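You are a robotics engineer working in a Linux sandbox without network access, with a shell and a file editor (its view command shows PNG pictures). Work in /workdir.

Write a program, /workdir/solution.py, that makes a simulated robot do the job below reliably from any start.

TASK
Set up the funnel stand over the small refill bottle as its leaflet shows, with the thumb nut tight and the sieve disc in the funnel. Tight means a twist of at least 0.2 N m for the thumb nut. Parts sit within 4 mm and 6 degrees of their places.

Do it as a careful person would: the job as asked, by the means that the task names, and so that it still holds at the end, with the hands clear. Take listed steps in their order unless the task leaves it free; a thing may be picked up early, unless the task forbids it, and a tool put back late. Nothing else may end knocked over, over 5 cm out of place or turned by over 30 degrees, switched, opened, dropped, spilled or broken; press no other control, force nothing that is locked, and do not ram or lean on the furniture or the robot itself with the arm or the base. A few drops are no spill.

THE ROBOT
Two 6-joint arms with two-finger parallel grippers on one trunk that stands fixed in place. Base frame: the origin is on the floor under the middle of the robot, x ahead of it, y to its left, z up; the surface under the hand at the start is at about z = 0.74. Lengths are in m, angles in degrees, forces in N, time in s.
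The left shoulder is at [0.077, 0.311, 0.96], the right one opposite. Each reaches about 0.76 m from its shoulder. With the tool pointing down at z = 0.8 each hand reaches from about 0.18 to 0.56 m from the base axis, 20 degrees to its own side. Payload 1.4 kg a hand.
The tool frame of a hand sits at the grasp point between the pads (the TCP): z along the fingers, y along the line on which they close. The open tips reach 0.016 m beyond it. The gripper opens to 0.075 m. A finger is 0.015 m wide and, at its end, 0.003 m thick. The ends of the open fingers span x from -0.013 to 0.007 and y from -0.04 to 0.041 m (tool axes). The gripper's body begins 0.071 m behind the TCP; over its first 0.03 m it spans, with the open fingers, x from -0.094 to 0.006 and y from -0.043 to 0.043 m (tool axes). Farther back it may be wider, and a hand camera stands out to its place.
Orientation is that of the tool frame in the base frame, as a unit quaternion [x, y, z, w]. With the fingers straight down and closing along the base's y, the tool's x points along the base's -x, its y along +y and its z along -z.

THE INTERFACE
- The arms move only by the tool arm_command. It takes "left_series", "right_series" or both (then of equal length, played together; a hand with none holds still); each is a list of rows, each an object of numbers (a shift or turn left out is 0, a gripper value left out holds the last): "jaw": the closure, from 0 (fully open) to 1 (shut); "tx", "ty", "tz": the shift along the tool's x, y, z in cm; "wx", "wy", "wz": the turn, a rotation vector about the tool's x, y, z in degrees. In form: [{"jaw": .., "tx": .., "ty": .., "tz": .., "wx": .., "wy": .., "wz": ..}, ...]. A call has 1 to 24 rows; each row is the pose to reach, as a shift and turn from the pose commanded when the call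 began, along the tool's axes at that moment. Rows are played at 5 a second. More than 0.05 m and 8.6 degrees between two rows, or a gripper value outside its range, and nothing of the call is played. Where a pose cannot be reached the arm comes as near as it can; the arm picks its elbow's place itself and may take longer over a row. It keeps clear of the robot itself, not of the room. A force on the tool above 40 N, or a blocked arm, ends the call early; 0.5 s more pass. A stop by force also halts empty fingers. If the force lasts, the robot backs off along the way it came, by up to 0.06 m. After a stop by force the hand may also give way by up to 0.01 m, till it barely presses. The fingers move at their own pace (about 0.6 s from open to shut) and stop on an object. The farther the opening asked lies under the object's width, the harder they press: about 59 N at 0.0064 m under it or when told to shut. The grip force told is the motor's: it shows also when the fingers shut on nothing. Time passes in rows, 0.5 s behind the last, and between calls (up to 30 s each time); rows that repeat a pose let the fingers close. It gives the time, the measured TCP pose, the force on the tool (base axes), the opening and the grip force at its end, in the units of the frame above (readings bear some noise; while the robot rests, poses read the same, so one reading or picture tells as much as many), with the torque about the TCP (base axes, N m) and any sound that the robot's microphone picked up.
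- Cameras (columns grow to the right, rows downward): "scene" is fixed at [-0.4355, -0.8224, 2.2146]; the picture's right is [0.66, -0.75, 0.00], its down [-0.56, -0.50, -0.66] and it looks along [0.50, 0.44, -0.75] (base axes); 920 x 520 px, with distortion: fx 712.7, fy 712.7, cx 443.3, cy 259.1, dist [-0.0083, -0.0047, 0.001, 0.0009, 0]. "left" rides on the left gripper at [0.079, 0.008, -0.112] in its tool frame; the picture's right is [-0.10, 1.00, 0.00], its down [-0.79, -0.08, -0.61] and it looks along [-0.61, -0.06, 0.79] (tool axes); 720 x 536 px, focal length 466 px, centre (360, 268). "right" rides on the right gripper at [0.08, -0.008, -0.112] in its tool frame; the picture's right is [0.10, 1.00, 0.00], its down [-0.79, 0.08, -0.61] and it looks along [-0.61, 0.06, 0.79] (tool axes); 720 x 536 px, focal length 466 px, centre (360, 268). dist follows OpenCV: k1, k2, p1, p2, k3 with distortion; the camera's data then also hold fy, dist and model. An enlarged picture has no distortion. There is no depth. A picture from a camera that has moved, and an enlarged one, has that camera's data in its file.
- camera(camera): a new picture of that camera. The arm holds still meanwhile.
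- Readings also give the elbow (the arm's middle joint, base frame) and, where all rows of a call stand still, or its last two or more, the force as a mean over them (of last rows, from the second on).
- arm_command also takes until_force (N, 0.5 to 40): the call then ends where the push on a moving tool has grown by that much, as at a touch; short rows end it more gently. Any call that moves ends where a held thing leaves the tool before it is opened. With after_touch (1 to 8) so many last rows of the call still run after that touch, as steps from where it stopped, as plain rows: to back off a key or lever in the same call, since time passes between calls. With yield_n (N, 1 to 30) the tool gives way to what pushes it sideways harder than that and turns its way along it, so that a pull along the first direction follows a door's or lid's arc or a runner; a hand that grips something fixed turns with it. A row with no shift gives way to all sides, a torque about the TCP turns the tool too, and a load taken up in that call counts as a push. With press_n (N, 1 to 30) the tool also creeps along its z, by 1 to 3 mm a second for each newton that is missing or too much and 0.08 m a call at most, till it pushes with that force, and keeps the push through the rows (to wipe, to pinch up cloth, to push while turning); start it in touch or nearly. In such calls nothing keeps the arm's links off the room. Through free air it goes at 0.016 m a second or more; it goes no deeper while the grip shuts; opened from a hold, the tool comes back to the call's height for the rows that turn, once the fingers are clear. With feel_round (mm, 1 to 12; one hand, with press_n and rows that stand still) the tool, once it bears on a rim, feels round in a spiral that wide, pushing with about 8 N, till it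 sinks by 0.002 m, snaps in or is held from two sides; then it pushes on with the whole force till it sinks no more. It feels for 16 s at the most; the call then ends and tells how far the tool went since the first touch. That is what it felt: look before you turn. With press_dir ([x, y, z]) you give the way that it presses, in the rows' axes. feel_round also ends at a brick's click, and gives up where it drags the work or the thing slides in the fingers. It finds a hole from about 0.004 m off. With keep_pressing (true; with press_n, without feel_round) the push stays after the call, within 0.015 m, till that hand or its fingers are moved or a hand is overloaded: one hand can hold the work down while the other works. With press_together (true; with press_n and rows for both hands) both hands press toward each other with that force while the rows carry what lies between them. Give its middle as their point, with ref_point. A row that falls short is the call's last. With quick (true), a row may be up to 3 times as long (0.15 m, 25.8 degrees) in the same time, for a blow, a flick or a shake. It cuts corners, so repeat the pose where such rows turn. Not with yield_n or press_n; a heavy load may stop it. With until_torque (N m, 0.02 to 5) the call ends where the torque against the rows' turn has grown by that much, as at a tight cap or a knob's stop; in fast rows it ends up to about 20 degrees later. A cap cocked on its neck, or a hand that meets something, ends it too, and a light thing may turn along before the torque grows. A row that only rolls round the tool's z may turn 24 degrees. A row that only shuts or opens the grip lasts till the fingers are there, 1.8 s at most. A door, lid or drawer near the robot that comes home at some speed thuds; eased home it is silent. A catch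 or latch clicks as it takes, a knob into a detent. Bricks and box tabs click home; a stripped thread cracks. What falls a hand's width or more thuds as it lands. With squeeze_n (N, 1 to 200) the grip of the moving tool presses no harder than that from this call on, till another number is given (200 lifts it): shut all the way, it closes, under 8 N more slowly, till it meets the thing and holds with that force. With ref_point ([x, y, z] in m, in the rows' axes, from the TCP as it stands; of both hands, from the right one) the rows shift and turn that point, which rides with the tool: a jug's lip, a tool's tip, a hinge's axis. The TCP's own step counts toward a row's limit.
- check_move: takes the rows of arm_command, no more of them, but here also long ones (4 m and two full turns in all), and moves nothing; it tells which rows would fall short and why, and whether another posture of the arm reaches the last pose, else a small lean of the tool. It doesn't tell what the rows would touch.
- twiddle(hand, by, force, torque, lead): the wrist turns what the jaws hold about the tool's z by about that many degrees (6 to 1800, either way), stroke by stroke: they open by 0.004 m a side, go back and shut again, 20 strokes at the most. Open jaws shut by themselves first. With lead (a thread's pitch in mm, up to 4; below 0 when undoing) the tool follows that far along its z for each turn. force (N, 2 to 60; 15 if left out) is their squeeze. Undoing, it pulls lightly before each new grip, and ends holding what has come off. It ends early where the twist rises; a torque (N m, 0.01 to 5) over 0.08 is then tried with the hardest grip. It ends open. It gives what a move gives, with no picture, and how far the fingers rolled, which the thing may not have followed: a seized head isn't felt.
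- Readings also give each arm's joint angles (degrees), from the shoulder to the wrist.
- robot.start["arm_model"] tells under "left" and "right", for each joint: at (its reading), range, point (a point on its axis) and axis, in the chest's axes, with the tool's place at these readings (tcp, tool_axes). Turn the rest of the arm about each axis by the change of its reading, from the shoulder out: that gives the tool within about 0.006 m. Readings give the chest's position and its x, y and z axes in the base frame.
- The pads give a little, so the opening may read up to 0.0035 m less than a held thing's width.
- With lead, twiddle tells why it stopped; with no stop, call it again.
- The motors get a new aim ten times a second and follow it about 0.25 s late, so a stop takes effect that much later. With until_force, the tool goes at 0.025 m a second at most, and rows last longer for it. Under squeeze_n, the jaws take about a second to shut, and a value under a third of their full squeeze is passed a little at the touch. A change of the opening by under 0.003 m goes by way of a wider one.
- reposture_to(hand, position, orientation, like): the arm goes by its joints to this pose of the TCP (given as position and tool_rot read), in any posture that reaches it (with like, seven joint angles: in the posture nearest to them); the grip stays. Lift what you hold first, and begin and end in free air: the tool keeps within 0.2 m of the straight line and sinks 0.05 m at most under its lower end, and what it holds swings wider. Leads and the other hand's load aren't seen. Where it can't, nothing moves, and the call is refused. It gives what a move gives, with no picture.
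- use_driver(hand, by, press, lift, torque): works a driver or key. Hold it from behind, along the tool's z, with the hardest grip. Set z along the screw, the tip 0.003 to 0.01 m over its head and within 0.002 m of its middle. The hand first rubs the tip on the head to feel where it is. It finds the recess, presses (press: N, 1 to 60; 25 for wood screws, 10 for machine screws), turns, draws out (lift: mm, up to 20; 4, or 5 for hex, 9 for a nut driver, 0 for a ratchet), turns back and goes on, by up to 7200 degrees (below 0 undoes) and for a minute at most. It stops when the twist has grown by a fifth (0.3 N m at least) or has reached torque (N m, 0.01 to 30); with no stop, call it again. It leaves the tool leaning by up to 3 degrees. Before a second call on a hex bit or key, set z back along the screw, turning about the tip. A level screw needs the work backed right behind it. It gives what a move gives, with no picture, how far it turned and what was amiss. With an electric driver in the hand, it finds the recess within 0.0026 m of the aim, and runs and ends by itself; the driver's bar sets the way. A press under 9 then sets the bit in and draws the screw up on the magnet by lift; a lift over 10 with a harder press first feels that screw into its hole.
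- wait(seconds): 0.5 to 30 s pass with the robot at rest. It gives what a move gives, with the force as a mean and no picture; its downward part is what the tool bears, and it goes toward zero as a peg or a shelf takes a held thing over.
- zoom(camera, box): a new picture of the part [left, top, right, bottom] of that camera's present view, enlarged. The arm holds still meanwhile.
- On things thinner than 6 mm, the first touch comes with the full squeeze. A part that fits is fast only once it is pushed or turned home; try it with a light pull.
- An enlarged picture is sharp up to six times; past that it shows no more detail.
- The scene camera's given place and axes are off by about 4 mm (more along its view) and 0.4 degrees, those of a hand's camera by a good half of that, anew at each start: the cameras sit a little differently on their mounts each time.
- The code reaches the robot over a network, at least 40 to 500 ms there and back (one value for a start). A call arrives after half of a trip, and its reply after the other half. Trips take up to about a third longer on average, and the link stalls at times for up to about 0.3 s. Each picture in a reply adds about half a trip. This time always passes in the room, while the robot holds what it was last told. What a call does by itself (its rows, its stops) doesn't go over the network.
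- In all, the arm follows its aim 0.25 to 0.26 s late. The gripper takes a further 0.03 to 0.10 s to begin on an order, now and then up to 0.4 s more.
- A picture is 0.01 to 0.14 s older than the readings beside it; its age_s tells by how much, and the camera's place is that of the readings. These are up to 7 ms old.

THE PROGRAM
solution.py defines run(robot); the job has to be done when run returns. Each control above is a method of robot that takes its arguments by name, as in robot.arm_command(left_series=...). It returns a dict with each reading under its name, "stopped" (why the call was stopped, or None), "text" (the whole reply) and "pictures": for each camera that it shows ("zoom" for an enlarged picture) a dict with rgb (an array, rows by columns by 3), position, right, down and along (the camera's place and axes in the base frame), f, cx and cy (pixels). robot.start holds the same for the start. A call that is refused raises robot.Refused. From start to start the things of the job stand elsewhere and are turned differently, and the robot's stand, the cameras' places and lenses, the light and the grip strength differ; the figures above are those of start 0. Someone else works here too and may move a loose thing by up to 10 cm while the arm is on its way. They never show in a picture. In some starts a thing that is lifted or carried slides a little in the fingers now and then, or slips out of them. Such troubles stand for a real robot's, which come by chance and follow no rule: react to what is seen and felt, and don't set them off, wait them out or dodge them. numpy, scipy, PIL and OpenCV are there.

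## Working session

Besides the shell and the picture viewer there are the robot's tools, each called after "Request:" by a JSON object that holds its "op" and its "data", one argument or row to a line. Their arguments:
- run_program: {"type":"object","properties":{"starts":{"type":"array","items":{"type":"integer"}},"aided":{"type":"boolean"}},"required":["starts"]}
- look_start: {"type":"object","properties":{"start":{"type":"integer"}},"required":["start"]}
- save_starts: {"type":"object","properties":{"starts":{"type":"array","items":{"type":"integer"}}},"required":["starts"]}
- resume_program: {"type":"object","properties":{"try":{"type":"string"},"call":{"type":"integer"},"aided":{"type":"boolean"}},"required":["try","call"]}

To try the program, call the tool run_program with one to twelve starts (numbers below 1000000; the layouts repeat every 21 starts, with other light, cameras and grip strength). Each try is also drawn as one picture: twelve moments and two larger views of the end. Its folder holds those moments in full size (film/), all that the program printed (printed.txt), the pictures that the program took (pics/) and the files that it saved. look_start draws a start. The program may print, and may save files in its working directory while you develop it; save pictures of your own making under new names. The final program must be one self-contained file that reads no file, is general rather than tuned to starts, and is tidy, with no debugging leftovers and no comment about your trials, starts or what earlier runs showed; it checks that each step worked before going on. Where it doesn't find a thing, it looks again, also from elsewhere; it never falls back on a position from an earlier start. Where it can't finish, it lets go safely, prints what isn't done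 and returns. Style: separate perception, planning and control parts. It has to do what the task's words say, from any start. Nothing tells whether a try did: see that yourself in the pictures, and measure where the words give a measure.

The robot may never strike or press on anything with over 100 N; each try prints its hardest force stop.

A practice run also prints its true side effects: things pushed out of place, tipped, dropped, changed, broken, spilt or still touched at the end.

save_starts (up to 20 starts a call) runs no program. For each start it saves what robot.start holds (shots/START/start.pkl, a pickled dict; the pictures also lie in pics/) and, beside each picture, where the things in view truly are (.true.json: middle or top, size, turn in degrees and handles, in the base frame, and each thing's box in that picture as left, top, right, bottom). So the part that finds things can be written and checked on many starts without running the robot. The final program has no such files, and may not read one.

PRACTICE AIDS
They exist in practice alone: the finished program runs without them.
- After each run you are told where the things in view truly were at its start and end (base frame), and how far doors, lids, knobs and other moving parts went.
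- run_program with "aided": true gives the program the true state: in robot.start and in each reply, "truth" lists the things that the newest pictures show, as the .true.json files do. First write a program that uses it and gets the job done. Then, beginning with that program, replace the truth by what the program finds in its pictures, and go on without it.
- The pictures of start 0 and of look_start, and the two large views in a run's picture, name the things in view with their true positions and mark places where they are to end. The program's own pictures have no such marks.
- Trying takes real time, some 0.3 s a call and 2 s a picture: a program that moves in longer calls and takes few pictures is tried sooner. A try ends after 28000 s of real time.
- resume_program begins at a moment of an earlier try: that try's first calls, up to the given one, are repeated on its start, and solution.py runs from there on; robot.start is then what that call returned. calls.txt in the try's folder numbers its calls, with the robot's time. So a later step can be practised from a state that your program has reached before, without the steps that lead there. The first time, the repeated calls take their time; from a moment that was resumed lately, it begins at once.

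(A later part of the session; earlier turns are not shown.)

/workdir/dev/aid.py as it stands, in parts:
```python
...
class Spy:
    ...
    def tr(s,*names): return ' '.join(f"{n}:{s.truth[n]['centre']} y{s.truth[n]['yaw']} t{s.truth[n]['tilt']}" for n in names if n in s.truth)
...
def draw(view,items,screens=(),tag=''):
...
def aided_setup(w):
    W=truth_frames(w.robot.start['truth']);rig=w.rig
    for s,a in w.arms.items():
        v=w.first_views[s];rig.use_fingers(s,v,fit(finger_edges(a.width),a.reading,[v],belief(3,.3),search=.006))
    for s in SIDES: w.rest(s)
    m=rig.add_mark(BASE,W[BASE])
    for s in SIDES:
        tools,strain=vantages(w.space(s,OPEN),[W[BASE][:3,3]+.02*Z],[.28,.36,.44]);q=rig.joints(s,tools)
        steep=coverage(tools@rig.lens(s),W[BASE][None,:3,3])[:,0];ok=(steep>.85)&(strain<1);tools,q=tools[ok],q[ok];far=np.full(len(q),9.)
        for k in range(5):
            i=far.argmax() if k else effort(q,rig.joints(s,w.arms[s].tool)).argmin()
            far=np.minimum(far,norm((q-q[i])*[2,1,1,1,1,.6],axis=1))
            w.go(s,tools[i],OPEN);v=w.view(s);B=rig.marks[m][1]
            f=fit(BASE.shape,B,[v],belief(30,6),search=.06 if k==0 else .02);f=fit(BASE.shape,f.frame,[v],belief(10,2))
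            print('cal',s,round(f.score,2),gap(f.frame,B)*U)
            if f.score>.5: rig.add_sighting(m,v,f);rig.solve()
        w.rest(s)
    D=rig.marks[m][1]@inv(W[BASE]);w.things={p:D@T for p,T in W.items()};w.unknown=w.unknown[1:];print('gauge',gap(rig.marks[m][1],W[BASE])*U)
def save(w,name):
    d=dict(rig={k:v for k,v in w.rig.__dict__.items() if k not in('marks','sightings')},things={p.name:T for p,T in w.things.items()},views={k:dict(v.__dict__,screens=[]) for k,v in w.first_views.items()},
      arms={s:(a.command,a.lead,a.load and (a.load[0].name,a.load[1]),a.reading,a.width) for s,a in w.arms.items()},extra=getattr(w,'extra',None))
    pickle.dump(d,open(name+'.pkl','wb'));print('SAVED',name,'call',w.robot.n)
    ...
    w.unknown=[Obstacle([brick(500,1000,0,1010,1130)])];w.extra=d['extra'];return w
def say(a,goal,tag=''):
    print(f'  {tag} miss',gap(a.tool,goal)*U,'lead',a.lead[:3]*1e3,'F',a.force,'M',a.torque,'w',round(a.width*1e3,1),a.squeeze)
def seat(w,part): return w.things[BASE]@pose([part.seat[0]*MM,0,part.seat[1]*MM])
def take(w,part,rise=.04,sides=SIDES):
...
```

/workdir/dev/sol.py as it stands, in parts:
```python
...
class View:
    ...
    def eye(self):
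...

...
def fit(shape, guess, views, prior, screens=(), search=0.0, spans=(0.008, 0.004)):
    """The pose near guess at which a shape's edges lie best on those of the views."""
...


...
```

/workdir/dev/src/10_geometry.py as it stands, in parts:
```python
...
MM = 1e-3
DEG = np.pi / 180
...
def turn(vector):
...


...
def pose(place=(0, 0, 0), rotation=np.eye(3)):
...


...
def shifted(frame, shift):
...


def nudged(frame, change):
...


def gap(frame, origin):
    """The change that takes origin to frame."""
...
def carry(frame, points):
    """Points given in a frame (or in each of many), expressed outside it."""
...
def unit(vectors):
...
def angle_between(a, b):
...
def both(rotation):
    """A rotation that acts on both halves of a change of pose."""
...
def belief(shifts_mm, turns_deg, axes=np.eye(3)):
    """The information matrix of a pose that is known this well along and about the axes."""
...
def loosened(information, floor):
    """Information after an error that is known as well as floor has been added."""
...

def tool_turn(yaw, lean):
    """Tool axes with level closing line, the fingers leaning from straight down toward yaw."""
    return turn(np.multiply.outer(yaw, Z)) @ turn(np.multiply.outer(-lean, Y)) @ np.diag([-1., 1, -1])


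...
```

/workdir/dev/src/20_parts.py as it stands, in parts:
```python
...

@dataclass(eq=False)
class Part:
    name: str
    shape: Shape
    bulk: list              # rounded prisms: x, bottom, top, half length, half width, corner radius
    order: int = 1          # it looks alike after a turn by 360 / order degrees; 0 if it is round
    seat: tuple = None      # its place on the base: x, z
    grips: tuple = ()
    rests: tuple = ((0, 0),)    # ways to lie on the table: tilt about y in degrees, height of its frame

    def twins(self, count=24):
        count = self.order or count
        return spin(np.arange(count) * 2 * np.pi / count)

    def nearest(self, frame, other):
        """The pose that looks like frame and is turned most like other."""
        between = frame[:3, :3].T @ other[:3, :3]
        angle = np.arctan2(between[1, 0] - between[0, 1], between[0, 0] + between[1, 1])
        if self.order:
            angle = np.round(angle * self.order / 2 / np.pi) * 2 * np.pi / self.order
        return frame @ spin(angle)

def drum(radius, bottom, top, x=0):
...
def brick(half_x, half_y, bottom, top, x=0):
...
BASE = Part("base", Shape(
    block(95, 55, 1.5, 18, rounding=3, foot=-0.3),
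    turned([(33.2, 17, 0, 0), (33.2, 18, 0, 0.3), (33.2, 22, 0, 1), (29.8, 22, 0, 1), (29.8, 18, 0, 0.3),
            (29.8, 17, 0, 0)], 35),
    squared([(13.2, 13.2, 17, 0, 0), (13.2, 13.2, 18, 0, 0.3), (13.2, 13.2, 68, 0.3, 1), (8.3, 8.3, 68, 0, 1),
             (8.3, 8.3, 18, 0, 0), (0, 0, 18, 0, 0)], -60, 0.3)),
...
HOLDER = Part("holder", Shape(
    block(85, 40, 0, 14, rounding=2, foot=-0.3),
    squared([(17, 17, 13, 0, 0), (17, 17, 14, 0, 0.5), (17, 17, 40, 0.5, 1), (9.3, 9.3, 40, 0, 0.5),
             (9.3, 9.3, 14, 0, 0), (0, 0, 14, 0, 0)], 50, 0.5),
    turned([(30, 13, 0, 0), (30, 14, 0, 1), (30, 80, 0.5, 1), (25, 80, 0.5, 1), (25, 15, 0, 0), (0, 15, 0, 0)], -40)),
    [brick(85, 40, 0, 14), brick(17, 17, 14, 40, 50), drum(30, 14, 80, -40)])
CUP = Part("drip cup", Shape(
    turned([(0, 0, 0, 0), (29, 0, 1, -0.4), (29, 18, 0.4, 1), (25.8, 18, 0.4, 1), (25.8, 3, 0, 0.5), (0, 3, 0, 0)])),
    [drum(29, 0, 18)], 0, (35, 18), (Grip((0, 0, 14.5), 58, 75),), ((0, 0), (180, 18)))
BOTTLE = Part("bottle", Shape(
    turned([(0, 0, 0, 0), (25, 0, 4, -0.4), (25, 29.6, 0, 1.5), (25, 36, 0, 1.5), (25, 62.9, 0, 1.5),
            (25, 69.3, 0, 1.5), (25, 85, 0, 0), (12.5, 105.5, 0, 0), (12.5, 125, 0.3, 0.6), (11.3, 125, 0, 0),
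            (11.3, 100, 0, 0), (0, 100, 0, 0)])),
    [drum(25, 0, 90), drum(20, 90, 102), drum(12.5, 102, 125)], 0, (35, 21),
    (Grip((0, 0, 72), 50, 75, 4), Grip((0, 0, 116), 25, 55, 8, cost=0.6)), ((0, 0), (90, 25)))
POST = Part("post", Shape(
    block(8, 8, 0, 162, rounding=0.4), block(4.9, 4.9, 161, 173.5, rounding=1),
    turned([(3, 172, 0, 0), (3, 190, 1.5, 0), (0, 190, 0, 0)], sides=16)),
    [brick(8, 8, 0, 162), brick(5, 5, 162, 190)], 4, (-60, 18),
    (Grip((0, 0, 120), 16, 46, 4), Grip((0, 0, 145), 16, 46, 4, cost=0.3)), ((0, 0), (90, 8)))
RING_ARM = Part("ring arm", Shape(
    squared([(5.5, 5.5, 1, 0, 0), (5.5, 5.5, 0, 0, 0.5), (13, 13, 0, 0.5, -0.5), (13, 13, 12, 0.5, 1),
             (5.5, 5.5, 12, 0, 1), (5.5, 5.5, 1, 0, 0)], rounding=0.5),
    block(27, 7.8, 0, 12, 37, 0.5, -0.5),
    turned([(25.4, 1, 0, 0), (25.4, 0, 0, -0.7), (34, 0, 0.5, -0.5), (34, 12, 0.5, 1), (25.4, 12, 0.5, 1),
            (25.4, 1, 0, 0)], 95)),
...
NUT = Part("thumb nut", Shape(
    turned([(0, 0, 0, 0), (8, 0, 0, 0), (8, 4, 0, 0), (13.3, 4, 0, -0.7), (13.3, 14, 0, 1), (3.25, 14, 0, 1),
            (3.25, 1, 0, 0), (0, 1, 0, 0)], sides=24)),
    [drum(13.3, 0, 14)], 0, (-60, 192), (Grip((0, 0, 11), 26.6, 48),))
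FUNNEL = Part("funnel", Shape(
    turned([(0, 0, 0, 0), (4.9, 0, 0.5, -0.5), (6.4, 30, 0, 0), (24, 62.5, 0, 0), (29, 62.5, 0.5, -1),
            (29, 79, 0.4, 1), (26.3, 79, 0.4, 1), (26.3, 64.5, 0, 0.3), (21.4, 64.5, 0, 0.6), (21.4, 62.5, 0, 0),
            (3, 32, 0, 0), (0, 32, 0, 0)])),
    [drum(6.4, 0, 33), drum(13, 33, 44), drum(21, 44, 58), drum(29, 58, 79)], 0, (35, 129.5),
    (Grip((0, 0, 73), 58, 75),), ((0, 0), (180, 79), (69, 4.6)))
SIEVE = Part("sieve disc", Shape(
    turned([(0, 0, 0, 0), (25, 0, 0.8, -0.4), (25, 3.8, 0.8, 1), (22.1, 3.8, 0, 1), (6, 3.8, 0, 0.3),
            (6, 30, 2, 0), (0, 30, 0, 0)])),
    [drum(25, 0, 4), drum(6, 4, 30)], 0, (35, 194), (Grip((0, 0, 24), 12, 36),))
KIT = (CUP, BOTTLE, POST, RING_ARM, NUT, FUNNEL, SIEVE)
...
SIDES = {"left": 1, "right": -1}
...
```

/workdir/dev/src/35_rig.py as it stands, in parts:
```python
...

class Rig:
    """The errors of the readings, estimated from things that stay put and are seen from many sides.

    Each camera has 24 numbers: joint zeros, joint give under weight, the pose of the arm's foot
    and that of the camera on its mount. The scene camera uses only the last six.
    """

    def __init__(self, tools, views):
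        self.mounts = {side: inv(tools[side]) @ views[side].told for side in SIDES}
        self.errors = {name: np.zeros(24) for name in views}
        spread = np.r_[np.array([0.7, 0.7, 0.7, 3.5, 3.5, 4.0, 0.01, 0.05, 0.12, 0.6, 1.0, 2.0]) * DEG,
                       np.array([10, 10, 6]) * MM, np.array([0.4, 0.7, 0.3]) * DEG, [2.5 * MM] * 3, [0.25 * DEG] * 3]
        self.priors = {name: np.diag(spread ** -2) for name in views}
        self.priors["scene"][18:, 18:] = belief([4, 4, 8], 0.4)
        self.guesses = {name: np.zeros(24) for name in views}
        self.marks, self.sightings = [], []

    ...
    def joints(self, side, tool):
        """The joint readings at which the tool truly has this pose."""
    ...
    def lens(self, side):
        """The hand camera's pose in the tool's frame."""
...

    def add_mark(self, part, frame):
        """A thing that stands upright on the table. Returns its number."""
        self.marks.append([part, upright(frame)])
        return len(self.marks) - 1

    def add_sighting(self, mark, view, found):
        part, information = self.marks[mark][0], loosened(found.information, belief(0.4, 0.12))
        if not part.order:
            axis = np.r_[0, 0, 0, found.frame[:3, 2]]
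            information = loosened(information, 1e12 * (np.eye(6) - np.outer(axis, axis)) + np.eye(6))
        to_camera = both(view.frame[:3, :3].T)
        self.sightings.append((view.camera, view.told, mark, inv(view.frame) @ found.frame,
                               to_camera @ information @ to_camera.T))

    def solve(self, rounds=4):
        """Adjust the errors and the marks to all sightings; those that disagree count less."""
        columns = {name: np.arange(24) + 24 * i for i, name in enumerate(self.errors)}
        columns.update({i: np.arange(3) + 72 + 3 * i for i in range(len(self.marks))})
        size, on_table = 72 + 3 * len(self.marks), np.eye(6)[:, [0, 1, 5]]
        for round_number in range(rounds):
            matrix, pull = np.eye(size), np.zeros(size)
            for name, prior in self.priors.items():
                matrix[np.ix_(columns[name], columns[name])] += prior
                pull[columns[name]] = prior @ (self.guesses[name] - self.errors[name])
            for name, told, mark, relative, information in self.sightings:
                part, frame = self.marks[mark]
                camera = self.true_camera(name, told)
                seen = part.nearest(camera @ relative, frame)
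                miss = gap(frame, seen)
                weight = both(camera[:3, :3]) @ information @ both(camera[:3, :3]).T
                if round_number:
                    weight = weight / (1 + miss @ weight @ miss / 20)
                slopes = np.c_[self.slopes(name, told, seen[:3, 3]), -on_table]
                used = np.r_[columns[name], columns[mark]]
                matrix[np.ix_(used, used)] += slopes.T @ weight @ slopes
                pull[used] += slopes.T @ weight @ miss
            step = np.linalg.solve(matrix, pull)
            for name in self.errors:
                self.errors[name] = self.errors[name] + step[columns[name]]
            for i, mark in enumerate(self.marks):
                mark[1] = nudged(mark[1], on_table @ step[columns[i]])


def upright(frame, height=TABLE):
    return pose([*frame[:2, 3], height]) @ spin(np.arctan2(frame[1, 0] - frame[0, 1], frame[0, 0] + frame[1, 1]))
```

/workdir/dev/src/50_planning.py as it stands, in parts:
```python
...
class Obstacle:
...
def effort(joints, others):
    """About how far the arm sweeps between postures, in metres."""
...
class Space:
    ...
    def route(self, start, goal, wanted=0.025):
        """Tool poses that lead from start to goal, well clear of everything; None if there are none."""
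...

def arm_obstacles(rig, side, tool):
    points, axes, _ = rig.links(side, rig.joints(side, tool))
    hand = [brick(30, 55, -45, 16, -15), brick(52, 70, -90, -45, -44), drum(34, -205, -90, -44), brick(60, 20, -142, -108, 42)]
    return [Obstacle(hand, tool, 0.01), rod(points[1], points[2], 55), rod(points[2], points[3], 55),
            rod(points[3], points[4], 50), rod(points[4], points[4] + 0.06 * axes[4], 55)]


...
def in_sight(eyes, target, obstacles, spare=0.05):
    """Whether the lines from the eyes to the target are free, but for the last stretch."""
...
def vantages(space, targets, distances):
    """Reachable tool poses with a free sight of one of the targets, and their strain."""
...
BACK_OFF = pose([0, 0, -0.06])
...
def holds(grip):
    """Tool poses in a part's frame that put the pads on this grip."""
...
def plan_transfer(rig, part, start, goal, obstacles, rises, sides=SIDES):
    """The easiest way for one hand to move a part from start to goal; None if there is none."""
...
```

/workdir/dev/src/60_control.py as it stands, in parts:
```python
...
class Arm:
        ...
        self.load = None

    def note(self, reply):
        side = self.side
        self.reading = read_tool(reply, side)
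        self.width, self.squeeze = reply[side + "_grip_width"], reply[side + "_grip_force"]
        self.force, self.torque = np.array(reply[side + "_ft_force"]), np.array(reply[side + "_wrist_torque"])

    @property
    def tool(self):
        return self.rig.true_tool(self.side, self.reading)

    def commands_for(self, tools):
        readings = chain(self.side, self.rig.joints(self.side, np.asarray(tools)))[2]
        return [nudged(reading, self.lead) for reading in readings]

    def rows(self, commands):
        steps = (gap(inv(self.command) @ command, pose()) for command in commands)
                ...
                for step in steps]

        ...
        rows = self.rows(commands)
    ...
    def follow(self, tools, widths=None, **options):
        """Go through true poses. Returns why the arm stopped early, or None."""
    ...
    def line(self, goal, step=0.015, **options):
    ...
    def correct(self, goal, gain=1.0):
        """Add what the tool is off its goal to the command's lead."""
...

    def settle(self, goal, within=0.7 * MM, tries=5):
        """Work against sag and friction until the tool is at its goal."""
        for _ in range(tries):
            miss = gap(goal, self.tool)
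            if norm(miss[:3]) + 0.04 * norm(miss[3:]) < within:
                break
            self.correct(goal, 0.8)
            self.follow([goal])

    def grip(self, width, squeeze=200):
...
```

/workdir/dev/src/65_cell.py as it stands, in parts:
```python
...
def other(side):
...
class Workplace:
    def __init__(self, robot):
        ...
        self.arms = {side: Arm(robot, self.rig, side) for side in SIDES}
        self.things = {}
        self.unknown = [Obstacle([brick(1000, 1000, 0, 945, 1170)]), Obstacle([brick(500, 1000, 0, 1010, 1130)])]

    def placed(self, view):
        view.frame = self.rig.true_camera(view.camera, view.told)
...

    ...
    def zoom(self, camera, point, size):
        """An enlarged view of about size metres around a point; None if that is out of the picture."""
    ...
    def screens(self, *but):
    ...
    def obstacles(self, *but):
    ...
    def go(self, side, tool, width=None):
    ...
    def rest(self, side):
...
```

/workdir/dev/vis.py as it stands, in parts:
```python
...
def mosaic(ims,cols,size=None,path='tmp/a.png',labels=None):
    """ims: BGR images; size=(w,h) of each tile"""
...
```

View /workdir/tmp/a.png

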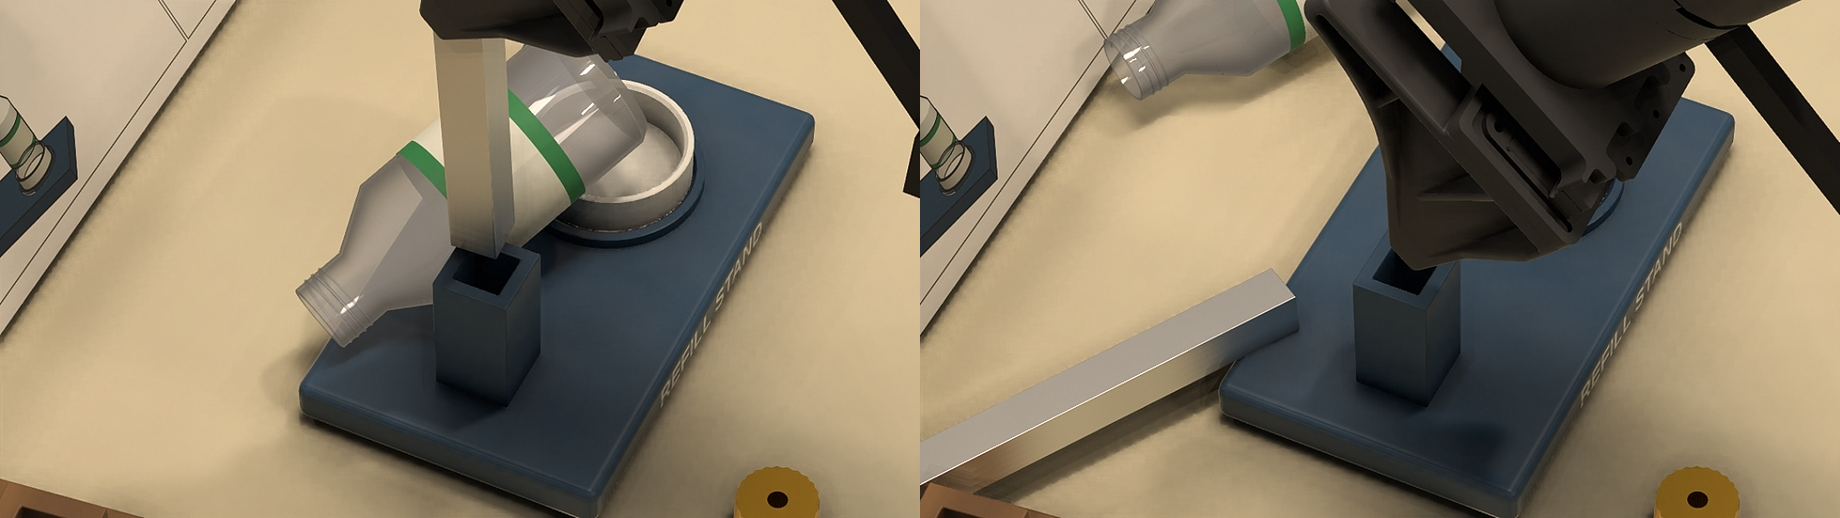

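```bash
cd /workdir
python3 - <<'EOF'
s=open('dev/src/35_rig.py').read()
s=s.replace('''class Rig:''','''@dataclass(eq=False)
class Mark:
    """A thing that rests on the table for as long as it is sighted."""
    part: Part
    frame: np.ndarray


def trust(part, view, found):
    """What a fit tells, allowing for flaws of the shape; distance along the line of sight is least sure."""
    sight = carry(found.frame, part.shape.middle) - view.eye
    across = unit(np.cross(view.frame[:3, 1], sight))
    axes = np.c_[across, np.cross(unit(sight), across), unit(sight)]
    flaw = 0.25 * MM / min(part.shape.radius, part.girth)
    information = loosened(found.information, belief([0.2, 0.2, flaw * norm(sight) / MM], flaw / DEG, axes))
    if not part.order:
        axis = np.r_[0, 0, 0, found.frame[:3, 2]]
        information = loosened(information, 1e12 * (np.eye(6) - np.outer(axis, axis)) + np.eye(6))
    return information


class Rig:''')
s=s.replace("self.marks, self.sightings = [], []","self.sightings = []")
a=s.index("    def add_mark");b=s.index("    def solve")
s=s[:a]+'''    def add_sighting(self, mark, view, found):
        information = loosened(trust(mark.part, view, found), belief(0.6, 0.15))
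        to_camera = both(view.frame[:3, :3].T)
        self.sightings.append((view.camera, view.told, mark, inv(view.frame) @ found.frame,
                               to_camera @ information @ to_camera.T))

'''+s[b:]
s=s.replace('''        columns.update({i: np.arange(3) + 72 + 3 * i for i in range(len(self.marks))})
        size, on_table = 72 + 3 * len(self.marks), np.eye(6)[:, [0, 1, 5]]
''','''        marks = dict.fromkeys(sighting[2] for sighting in self.sightings)
        columns.update({mark: np.arange(3) + 72 + 3 * i for i, mark in enumerate(marks)})
        size, on_table = 72 + 3 * len(marks), np.eye(6)[:, [0, 1, 5]]
''').replace('''                part, frame = self.marks[mark]
''','').replace("seen = part.nearest(camera @ relative, frame)","seen = mark.part.nearest(camera @ relative, mark.frame)").replace("miss = gap(frame, seen)","miss = gap(mark.frame, seen)")
s=s.replace('''            for i, mark in enumerate(self.marks):
                mark[1] = nudged(mark[1], on_table @ step[columns[i]])''','''            for mark in marks:
                mark.frame = nudged(mark.frame, on_table @ step[columns[mark]])''')
s=s[:s.index("\n\ndef upright")]
s=s.replace("min(part.shape.radius, part.girth)","part.girth")
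open('dev/src/35_rig.py','w').write(s)
s=open('dev/src/20_parts.py').read()
s=s.replace('''    def twins(''','''    @property
    def girth(self):
        return max(half_x for _, _, _, half_x, _, _ in self.bulk) * MM

    def twins(''')
open('dev/src/20_parts.py','w').write(s)
s=open('dev/src/10_geometry.py').read()
s=s.replace('''def tool_turn(''','''def seen_at(information, lever):
    """Information about a pose, for a point of the same body from which lever leads to its origin."""
    transport = np.eye(6)
    transport[:3, 3:] = np.cross(np.eye(3), lever).T
    return transport.T @ information @ transport


def pivoted(frame, point, vector):
    return pose(point, turn(vector)) @ pose(-point) @ frame


def tool_turn(''')
open('dev/src/10_geometry.py','w').write(s)
s=open('dev/src/65_cell.py').read()
s=s.replace("        self.things = {}\n","        self.marks, self.mounted = {}, []\n")
s=s.replace('''    def placed(self''','''    @property
    def things(self):
        """The pose of each thing that is on the table or on the stand."""
        return {**{part: mark.frame for part, mark in self.marks.items()}, **{part: self.seat(part) for part in self.mounted}}

    def seat(self, part):
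        return self.marks[BASE].frame @ pose([part.seat[0] * MM, 0, part.seat[1] * MM])

    def placed(self''')
s+='''
    def watch(self, side, point):
        """Bring this hand's camera to where it sees a point across the other hand's line of sight."""
        partner = self.arms[other(side)]
        space = self.space(side)
        space.obstacles += [Obstacle([drum(130, -60, 150)], pose(partner.tool[:3, 3]))]
        tools, strain = vantages(space, [point], [0.3, 0.38, 0.46, 0.54])
        eyes = (tools @ self.rig.lens(side))[:, :3, 3]
        blockers = self.obstacles() + [Obstacle(HAND_BULK, partner.tool)]
        free = in_sight(eyes, point, blockers)
        across = np.sin(angle_between(eyes - point, (partner.tool @ self.rig.lens(partner.side))[:3, 3] - point))
        steep = unit(eyes - point)[:, 2]
        costs = strain + 4 * (1 - across) + 4 * (steep - 0.45) ** 2 + norm(eyes - point, axis=1) + 9 * ~free
        costs += 0.5 * effort(self.rig.joints(side, tools), self.rig.joints(side, self.arms[side].tool))
        for i in costs.argsort()[:5]:
            if free[i] and self.space(side).route(self.arms[side].tool, tools[i]) is not None:
                return self.go(side, tools[i])

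    def gauge(self, side, receiver, cameras):
        """Where the held part is in relation to the part that is to receive it.

        Both are fitted in the same pictures, so that the cameras' errors cancel. Returns the
        part's pose and the largest uncertainty of its place.
        """
        arm = self.arms[side]
        part, expected, home = arm.load[0], arm.tool @ arm.load[1], self.things[receiver]
        point = expected[:3, 3]
        total, pull = belief(4, 1.5), np.zeros(6)
        for camera in cameras:
            view = self.view(camera) if camera == side else self.zoom(camera, point, 0.15)
            if view is None:
                continue
            anchor = fit(receiver.shape, home, [view], belief(4, 0.5), self.screens(receiver) + [(part.shape, expected)], 0.008)
            drift = receiver.nearest(anchor.frame, home) @ inv(home)
            others = [(shape, drift @ frame) for shape, frame in self.screens()]
            held = fit(part.shape, drift @ expected, [view], belief(4, 1.5), others, 0.008)
            DEBUG("gauge", camera, view, receiver, anchor, part, held, gap(inv(drift) @ part.nearest(held.frame, expected), expected))
            if min(anchor.score, held.score) > 0.45 and min(anchor.share, held.share) > 0.1:
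                anchored = seen_at(trust(receiver, view, anchor), home[:3, 3] - point) + belief(4, 0.5)
                information = loosened(trust(part, view, held), anchored)
                total = total + information
                pull += information @ gap(inv(drift) @ part.nearest(held.frame, expected), expected)
        return nudged(expected, np.linalg.solve(total, pull)), np.sqrt(np.linalg.eigvalsh(inv(total)[:3, :3]).max())
'''
open('dev/src/65_cell.py','w').write(s)
s=open('dev/src/50_planning.py').read()
s=s.replace('''    hand = [brick(30, 55, -45, 16, -15), brick(52, 70, -90, -45, -44), drum(34, -205, -90, -44), brick(60, 20, -142, -108, 42)]
''','').replace("Obstacle(hand, tool, 0.01)","Obstacle(HAND_BULK, tool, 0.01)").replace('''def arm_obstacles(''','''HAND_BULK = [brick(10, 42, -15, 16, -3), brick(30, 55, -45, -15, -22), brick(52, 70, -90, -45, -44),
             drum(34, -205, -90, -44), brick(60, 20, -142, -108, 42)]


def arm_obstacles(''')
open('dev/src/50_planning.py','w').write(s)
s=open('dev/src/60_control.py').read()
s=s.replace('''    def settle(self, goal, within=0.7 * MM, tries=5):
        """Work against sag and friction until the tool is at its goal."""
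        for _ in range(tries):
            miss = gap(goal, self.tool)
            if norm(miss[:3]) + 0.04 * norm(miss[3:]) < within:
                break
''','''    def miss(self, goal):
        """From the tool to a goal, measured at the foot of what it holds."""
        held = self.load[1] if self.load else pose()
        return gap(goal @ held, self.tool @ held)

    def settle(self, goal, within=0.9 * MM, tries=6):
        """Work against sag and friction until the tool is at its goal."""
        for _ in range(tries):
            miss = self.miss(goal)
            if norm(miss[:3]) < within and norm(miss[3:]) < 0.8 * DEG:
                break
''')
open('dev/src/60_control.py','w').write(s)

s=open('dev/aid.py').read()
s=s.replace("    m=rig.add_mark(BASE,W[BASE])\n","    m=Mark(BASE,W[BASE].copy())\n").replace("rig.marks[m][1]","m.frame").replace("w.things={p:D@T for p,T in W.items()}","w.marks={p:Mark(p,D@T) for p,T in W.items()};w.marks[BASE]=m")
a=s.index("def save(");b=s.index("def say(")
s=s[:a]+'''import io
PARTS={p.name:p for p in KIT+(BASE,HOLDER)+((LEAFLET,) if 'LEAFLET' in globals() else ())}
class Pk(pickle.Pickler):
    def persistent_id(s,o):
        if isinstance(o,Part): return 'P'+o.name
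        if isinstance(o,Spy): return 'R'
        if isinstance(o,type) and globals().get(o.__name__) is o and o.__module__==Part.__module__: return 'C'+o.__name__
def save(w,name):
    with open(name+'.pkl','wb') as f: Pk(f).dump(w)
    print('SAVED',name,'call',w.robot.n)
def load(robot,path):
    class Un(pickle.Unpickler):
        def persistent_load(s,k): return robot if k=='R' else PARTS[k[1:]] if k[0]=='P' else globals()[k[1:]]
    w=Un(open(path,'rb')).load()
    if robot is not None and 'left_position' in robot.start:
        for a in w.arms.values(): a.note(robot.start)
    return w
def DEBUG(kind,*a):
    if kind=='gauge':
        cam,v,rec,an,part,held,e=a;draw(v,[(part.shape,held.frame),(rec.shape,an.frame)],[(part.shape,held.frame),(rec.shape,an.frame)],f'{cam} {part.name}')
        print(f'   gauge {cam} rec {an.score:.2f}/{an.share:.2f} held {held.score:.2f}/{held.share:.2f}',e*U)
def brief(r): return [l for l in r['text'].split('\\n') if not l.startswith(('left_','right_','chest','time'))][:3]
'''+s[b:]
s=s[:s.index("def seat(w")].replace("gap(a.tool,goal)*U","-a.miss(goal)*U")+'''REC={CUP:BASE,BOTTLE:CUP,POST:BASE,RING_ARM:POST,NUT:POST,FUNNEL:RING_ARM,SIEVE:FUNNEL}
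def take(w,part,rise=.04,sides=SIDES,squeeze=40):
    t=plan_transfer(w.rig,part,w.things[part],w.seat(part),w.obstacles(part),(rise,.07 if part in(POST,FUNNEL) else .04),sides)
    a=w.arms[t.side];w.rest(other(t.side));print(part.name,t.side,t.grip.point,round(np.arcsin(-(t.goal@t.hold)[2,0])/DEG),round(t.cost,2))
    w.go(t.side,t.start@t.hold@BACK_OFF,t.grip.opening*MM);v=w.view(t.side)
    f=fit(part.shape,t.start,[v],belief([10,10,2],[.4,.4,3]),w.screens(part),search=.015);draw(v,[(part.shape,f.frame)],tag='pre '+part.name)
    print(' seen',round(f.score,2),round(f.share,2),gap(f.frame,t.start)*U)
    S=part.nearest(f.frame,t.start);T=S@t.hold
    a.line(T@pose([0,0,-.02]));a.correct(T@pose([0,0,-.02]));a.line(T,.01);a.settle(T);say(a,T,'at')
    a.grip(0,squeeze);del w.marks[part]
    G=inv(a.tool)@S;G=shifted(G,-Y*carry(G,np.array(t.grip.point)*MM)[1])
    a.line(shifted(T,rise*Z));v=w.view(t.side)
    h=fit(part.shape,a.tool@G,[v],belief([2,.6,2],[.7,1.5,.7],a.tool[:3,:3]));draw(v,[(part.shape,h.frame)],tag='held '+part.name)
    G2=inv(a.tool)@part.nearest(h.frame,a.tool@G);print(' held',round(h.score,2),round(h.share,2),gap(G2,G)*U,a.width)
    a.load=(part,G);w.extra=dict(side=t.side,goal=t.goal,opening=t.grip.opening*MM);return a
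def regauge(w,a,cams=None):
    part=a.load[0];P,sd=w.gauge(a.side,REC[part],cams or (a.side,other(a.side),'scene'))
    print(' gauged',gap(P,a.tool@a.load[1])*U,'sd',round(sd*1e3,2),'| from seat',gap(P,w.extra['goal'])*U,w.robot.tr(part.name.split()[-1]));a.load=(part,inv(a.tool)@P)
def hover(w,height):
    a=w.arms[w.extra['side']];goal=w.extra['goal']
    T=shifted(goal,height*Z)@inv(a.load[1]);w.go(a.side,shifted(T,.012*Z));a.correct(shifted(T,.012*Z));a.line(T);w.watch(other(a.side),goal[:3,3]+(height-.005)*Z);regauge(w,a)
    return a,goal
def lower(w,a,goal,heights):
    name=a.load[0].name.split()[-1]
    for z in heights:
        T=shifted(goal,z*MM*Z)@inv(a.load[1]);a.line(T,.005);say(a,T,f'z={z}')
        if a.miss(T)[2]<-.004: return False
        lead=a.lead[2];a.correct(T,.7);a.lead[2]=lead
    return True
def release(w,a):
    part=a.load[0];a.follow([a.tool]);a.grip(w.extra['opening']);a.load=None;w.mounted.append(part);a.line(a.tool@BACK_OFF);goal=w.seat(part)
    v=w.view(a.side);f=fit(part.shape,goal,[v],belief(3,2),w.screens(part));draw(v,[(part.shape,f.frame)],w.screens(),'after '+part.name)
    print(' after',round(f.score,2),gap(part.nearest(f.frame,goal),goal)*U,w.robot.tr(part.name.split()[-1]))
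'''
open('dev/aid.py','w').write(s)
EOF
cat > dev/exp016.py <<'EOF'
def run(robot):
    robot=Spy(robot);w=Workplace(robot);aided_setup(w)
    take(w,CUP);a,g=hover(w,.018);a.settle(shifted(g,.014*Z)@inv(a.load[1]));lower(w,a,g,(9,6,3,0,-3));regauge(w,a);release(w,a)
    take(w,BOTTLE);a,g=hover(w,.03);a.settle(shifted(g,.026*Z)@inv(a.load[1]));lower(w,a,g,(21,17,12,6,0,-3));regauge(w,a);release(w,a)
    take(w,POST,.045,squeeze=200);a,g=hover(w,.062);save(w,'post')
EOF
dev/build.sh dev/aid.py dev/exp016.py; cat > dev/show.py <<'EOF'
import sys,glob;sys.path.insert(0,'/workdir/dev')
from vis import *
d=glob.glob(f'/workdir/runs/{sys.argv[1]}*')[0];fs=sorted(glob.glob(d+'/d*.jpg'))
if len(sys.argv)>2: fs=eval(f'fs[{sys.argv[2]}]') if ':' in sys.argv[2] else [fs[int(i)] for i in sys.argv[2].split(',')]
cols=2 if len(fs)<=4 else 3 if len(fs)<=9 else 4 if len(fs)<=12 else 5;w=1800//cols
mosaic([cv2.imread(f) for f in fs],cols,(min(w,800),int(min(w,800)*.7)),'/workdir/tmp/a.png');print(len(fs))
EOF
```

```text
(no output)
```

Request:
{"op": "run_program", "data": {
  "starts": [20],
  "aided": true
}}

```text
start 20: the program ran to its end; ended at 209 s after 111 calls; force stops 0; side effects: fs post is still touched; picture: runs/016_start20/film.png
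truly, at the start (base frame, m): drip cup middle [0.414, -0.21, 0.749], turned -23.0 degrees; small refill bottle middle [0.547, -0.246, 0.802], turned 73.0 degrees; square post middle [0.564, 0.147, 0.849], turned -82.0 degrees; ring arm middle [0.387, 0.224, 0.746], turned 54.0 degrees; small orange funnel middle [0.571, 0.326, 0.779], turned -146.0 degrees; sieve disc middle [0.236, -0.217, 0.755], turned -174.0 degrees; thumb nut middle [0.363, 0.017, 0.747], turned 9.0 degrees; funnel stand base middle [0.47, -0.05, 0.774], turned -90.0 degrees; funnel holder middle [0.556, 0.197, 0.78], turned -82.0 degrees
truly, at the end (base frame, m): drip cup middle [0.47, -0.084, 0.767], turned 29.0 degrees; small refill bottle middle [0.469, -0.084, 0.823], turned 117.0 degrees; square post middle [0.476, 0.009, 0.912], turned -89.0 degrees; ring arm middle [0.387, 0.224, 0.746], turned 54.0 degrees; small orange funnel middle [0.571, 0.326, 0.779], turned -146.0 degrees; thumb nut middle [0.363, 0.017, 0.747], turned 9.0 degrees; funnel stand base middle [0.47, -0.05, 0.774], turned -90.0 degrees; funnel holder middle [0.556, 0.197, 0.78], turned -82.0 degrees; funnel stand leaflet middle [0.73, -0.084, 0.873], turned -89.0 degrees
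88  0.37 -0.23 -0.05] lead [ 0.83 -0.73  2.76] F [-6.4 -3.4  1.3] M [-0.03  0.01 -0.05] w 57.1 34.6
   gauge right rec 0.74/0.46 held 0.61/0.88 [-1.13  2.14  0.5  -0.66 -0.28  0.33]
   gauge left rec 0.66/0.66 held 0.56/0.54 [-0.79 -0.11 -1.59  0.63  0.4   0.17]
   gauge scene rec 0.32/0.18 held 0.32/0.37 [ 5.7   1.57  0.6  -0.16  0.31  0.03]
 gauged [-1.02  2.17 -0.03  0.06 -0.11 -0.04] sd 0.49 | from seat [-0.03  2.26  7.85  0.43 -0.34 -0.09] cup:[0.469, -0.082, 0.776] y30.0 t1
 after 0.79 [ 0.12 -0.    2.33 -0.03 -1.09  0.  ] cup:[0.47, -0.085, 0.767] y29.0 t0
bottle right (0, 0, 72) 30 0.16
 seen 0.81 0.96 [ 0.14 -2.99  2.24 -0.21 -0.16 -0.51]
  at miss [ 0.51  0.21  0.39  0.04 -0.57  0.09] lead [ 3.16 -0.25 -0.46] F [-3.2 -1.   0.5] M [ 0.05  0.07 -0.01] w 75.0 0.0
 held 0.62 0.76 [-1.03  0.09  3.82  0.16  1.5  -0.1 ] 0.0467
   gauge right rec 0.86/0.12 held 0.67/0.76 [ 0.55  2.13 -4.78 -1.61  0.77  0.01]
   gauge left rec 0.71/0.65 held 0.75/0.67 [ 0.58  0.22 -1.61  0.63  0.7  -0.01]
   gauge scene rec 0.00/0.00 held 0.36/0.06 [-4.04  2.76 -4.49 -0.63 -0.4   0.01]
 gauged [ 0.12  0.86 -1.69 -0.29  0.55  0.02] sd 0.68 | from seat [-1.42  1.19 28.27 -0.43  1.06 -0.22] bottle:[0.47, -0.083, 0.852] y120.0 t1
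  z=21 miss [ 1.34  0.84  4.13  0.13 -0.42 -0.15] lead [1.09 0.34 4.92] F [1.7 0.7 0.4] M [0.02 0.04 0.01] w 46.7 32.1
   gauge right rec 0.83/0.15 held 0.66/0.76 [ 0.29  2.84 -3.47 -1.4   0.27 -0.01]
   gauge left rec 0.75/0.59 held 0.74/0.67 [ 0.03  0.29 -0.03  0.9   0.13  0.  ]
   gauge scene rec 0.00/0.00 held 0.33/0.08 [-6.02 -0.97 -1.7   0.23 -1.1  -0.  ]
 gauged [-0.43  0.95 -0.14 -0.07  0.05  0.02] sd 0.63 | from seat [ 0.91  1.79 24.99  0.06 -0.37 -0.13] bottle:[0.47, -0.083, 0.848] y120.0 t1
 after 0.85 [ 1.08 -0.93  3.09  0.58 -0.59  0.  ] bottle:[0.469, -0.084, 0.823] y117.0 t0
post left (0, 0, 120) 45 0.55
 seen 0.77 0.72 [-5.38  1.85  4.62  0.26  0.05 -1.1 ]
  at miss [ 0.47 -0.23 -0.42  0.16  0.22 -0.01] lead [ 3.65 -0.95 -0.59] F [-2.2  0.4  2. ] M [0.08 0.1  0.07] w 46.0 0.1
 held 0.62 0.33 [-0.85  1.39 -0.14 -0.02 -0.38  0.19] 0.0154
   gauge left rec 0.00/0.00 held 0.87/0.34 [ 1.46  2.35  0.81  0.97  0.56 -0.98]
   gauge right rec 0.78/0.24 held 0.85/0.42 [ 4.53 -2.54 -2.09  0.26  0.26  1.07]
   gauge scene rec 0.74/0.68 held 0.94/0.46 [ 4.38  3.88  0.4   0.02 -0.41  0.56]
 gauged [ 5.91  0.86 -2.79  0.16 -0.03  0.47] sd 0.74 | from seat [ 6.    0.07 60.05  0.2  -0.13  0.41] post:[0.476, 0.009, 0.912] y-89.0 t1
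SAVED post call 111
```

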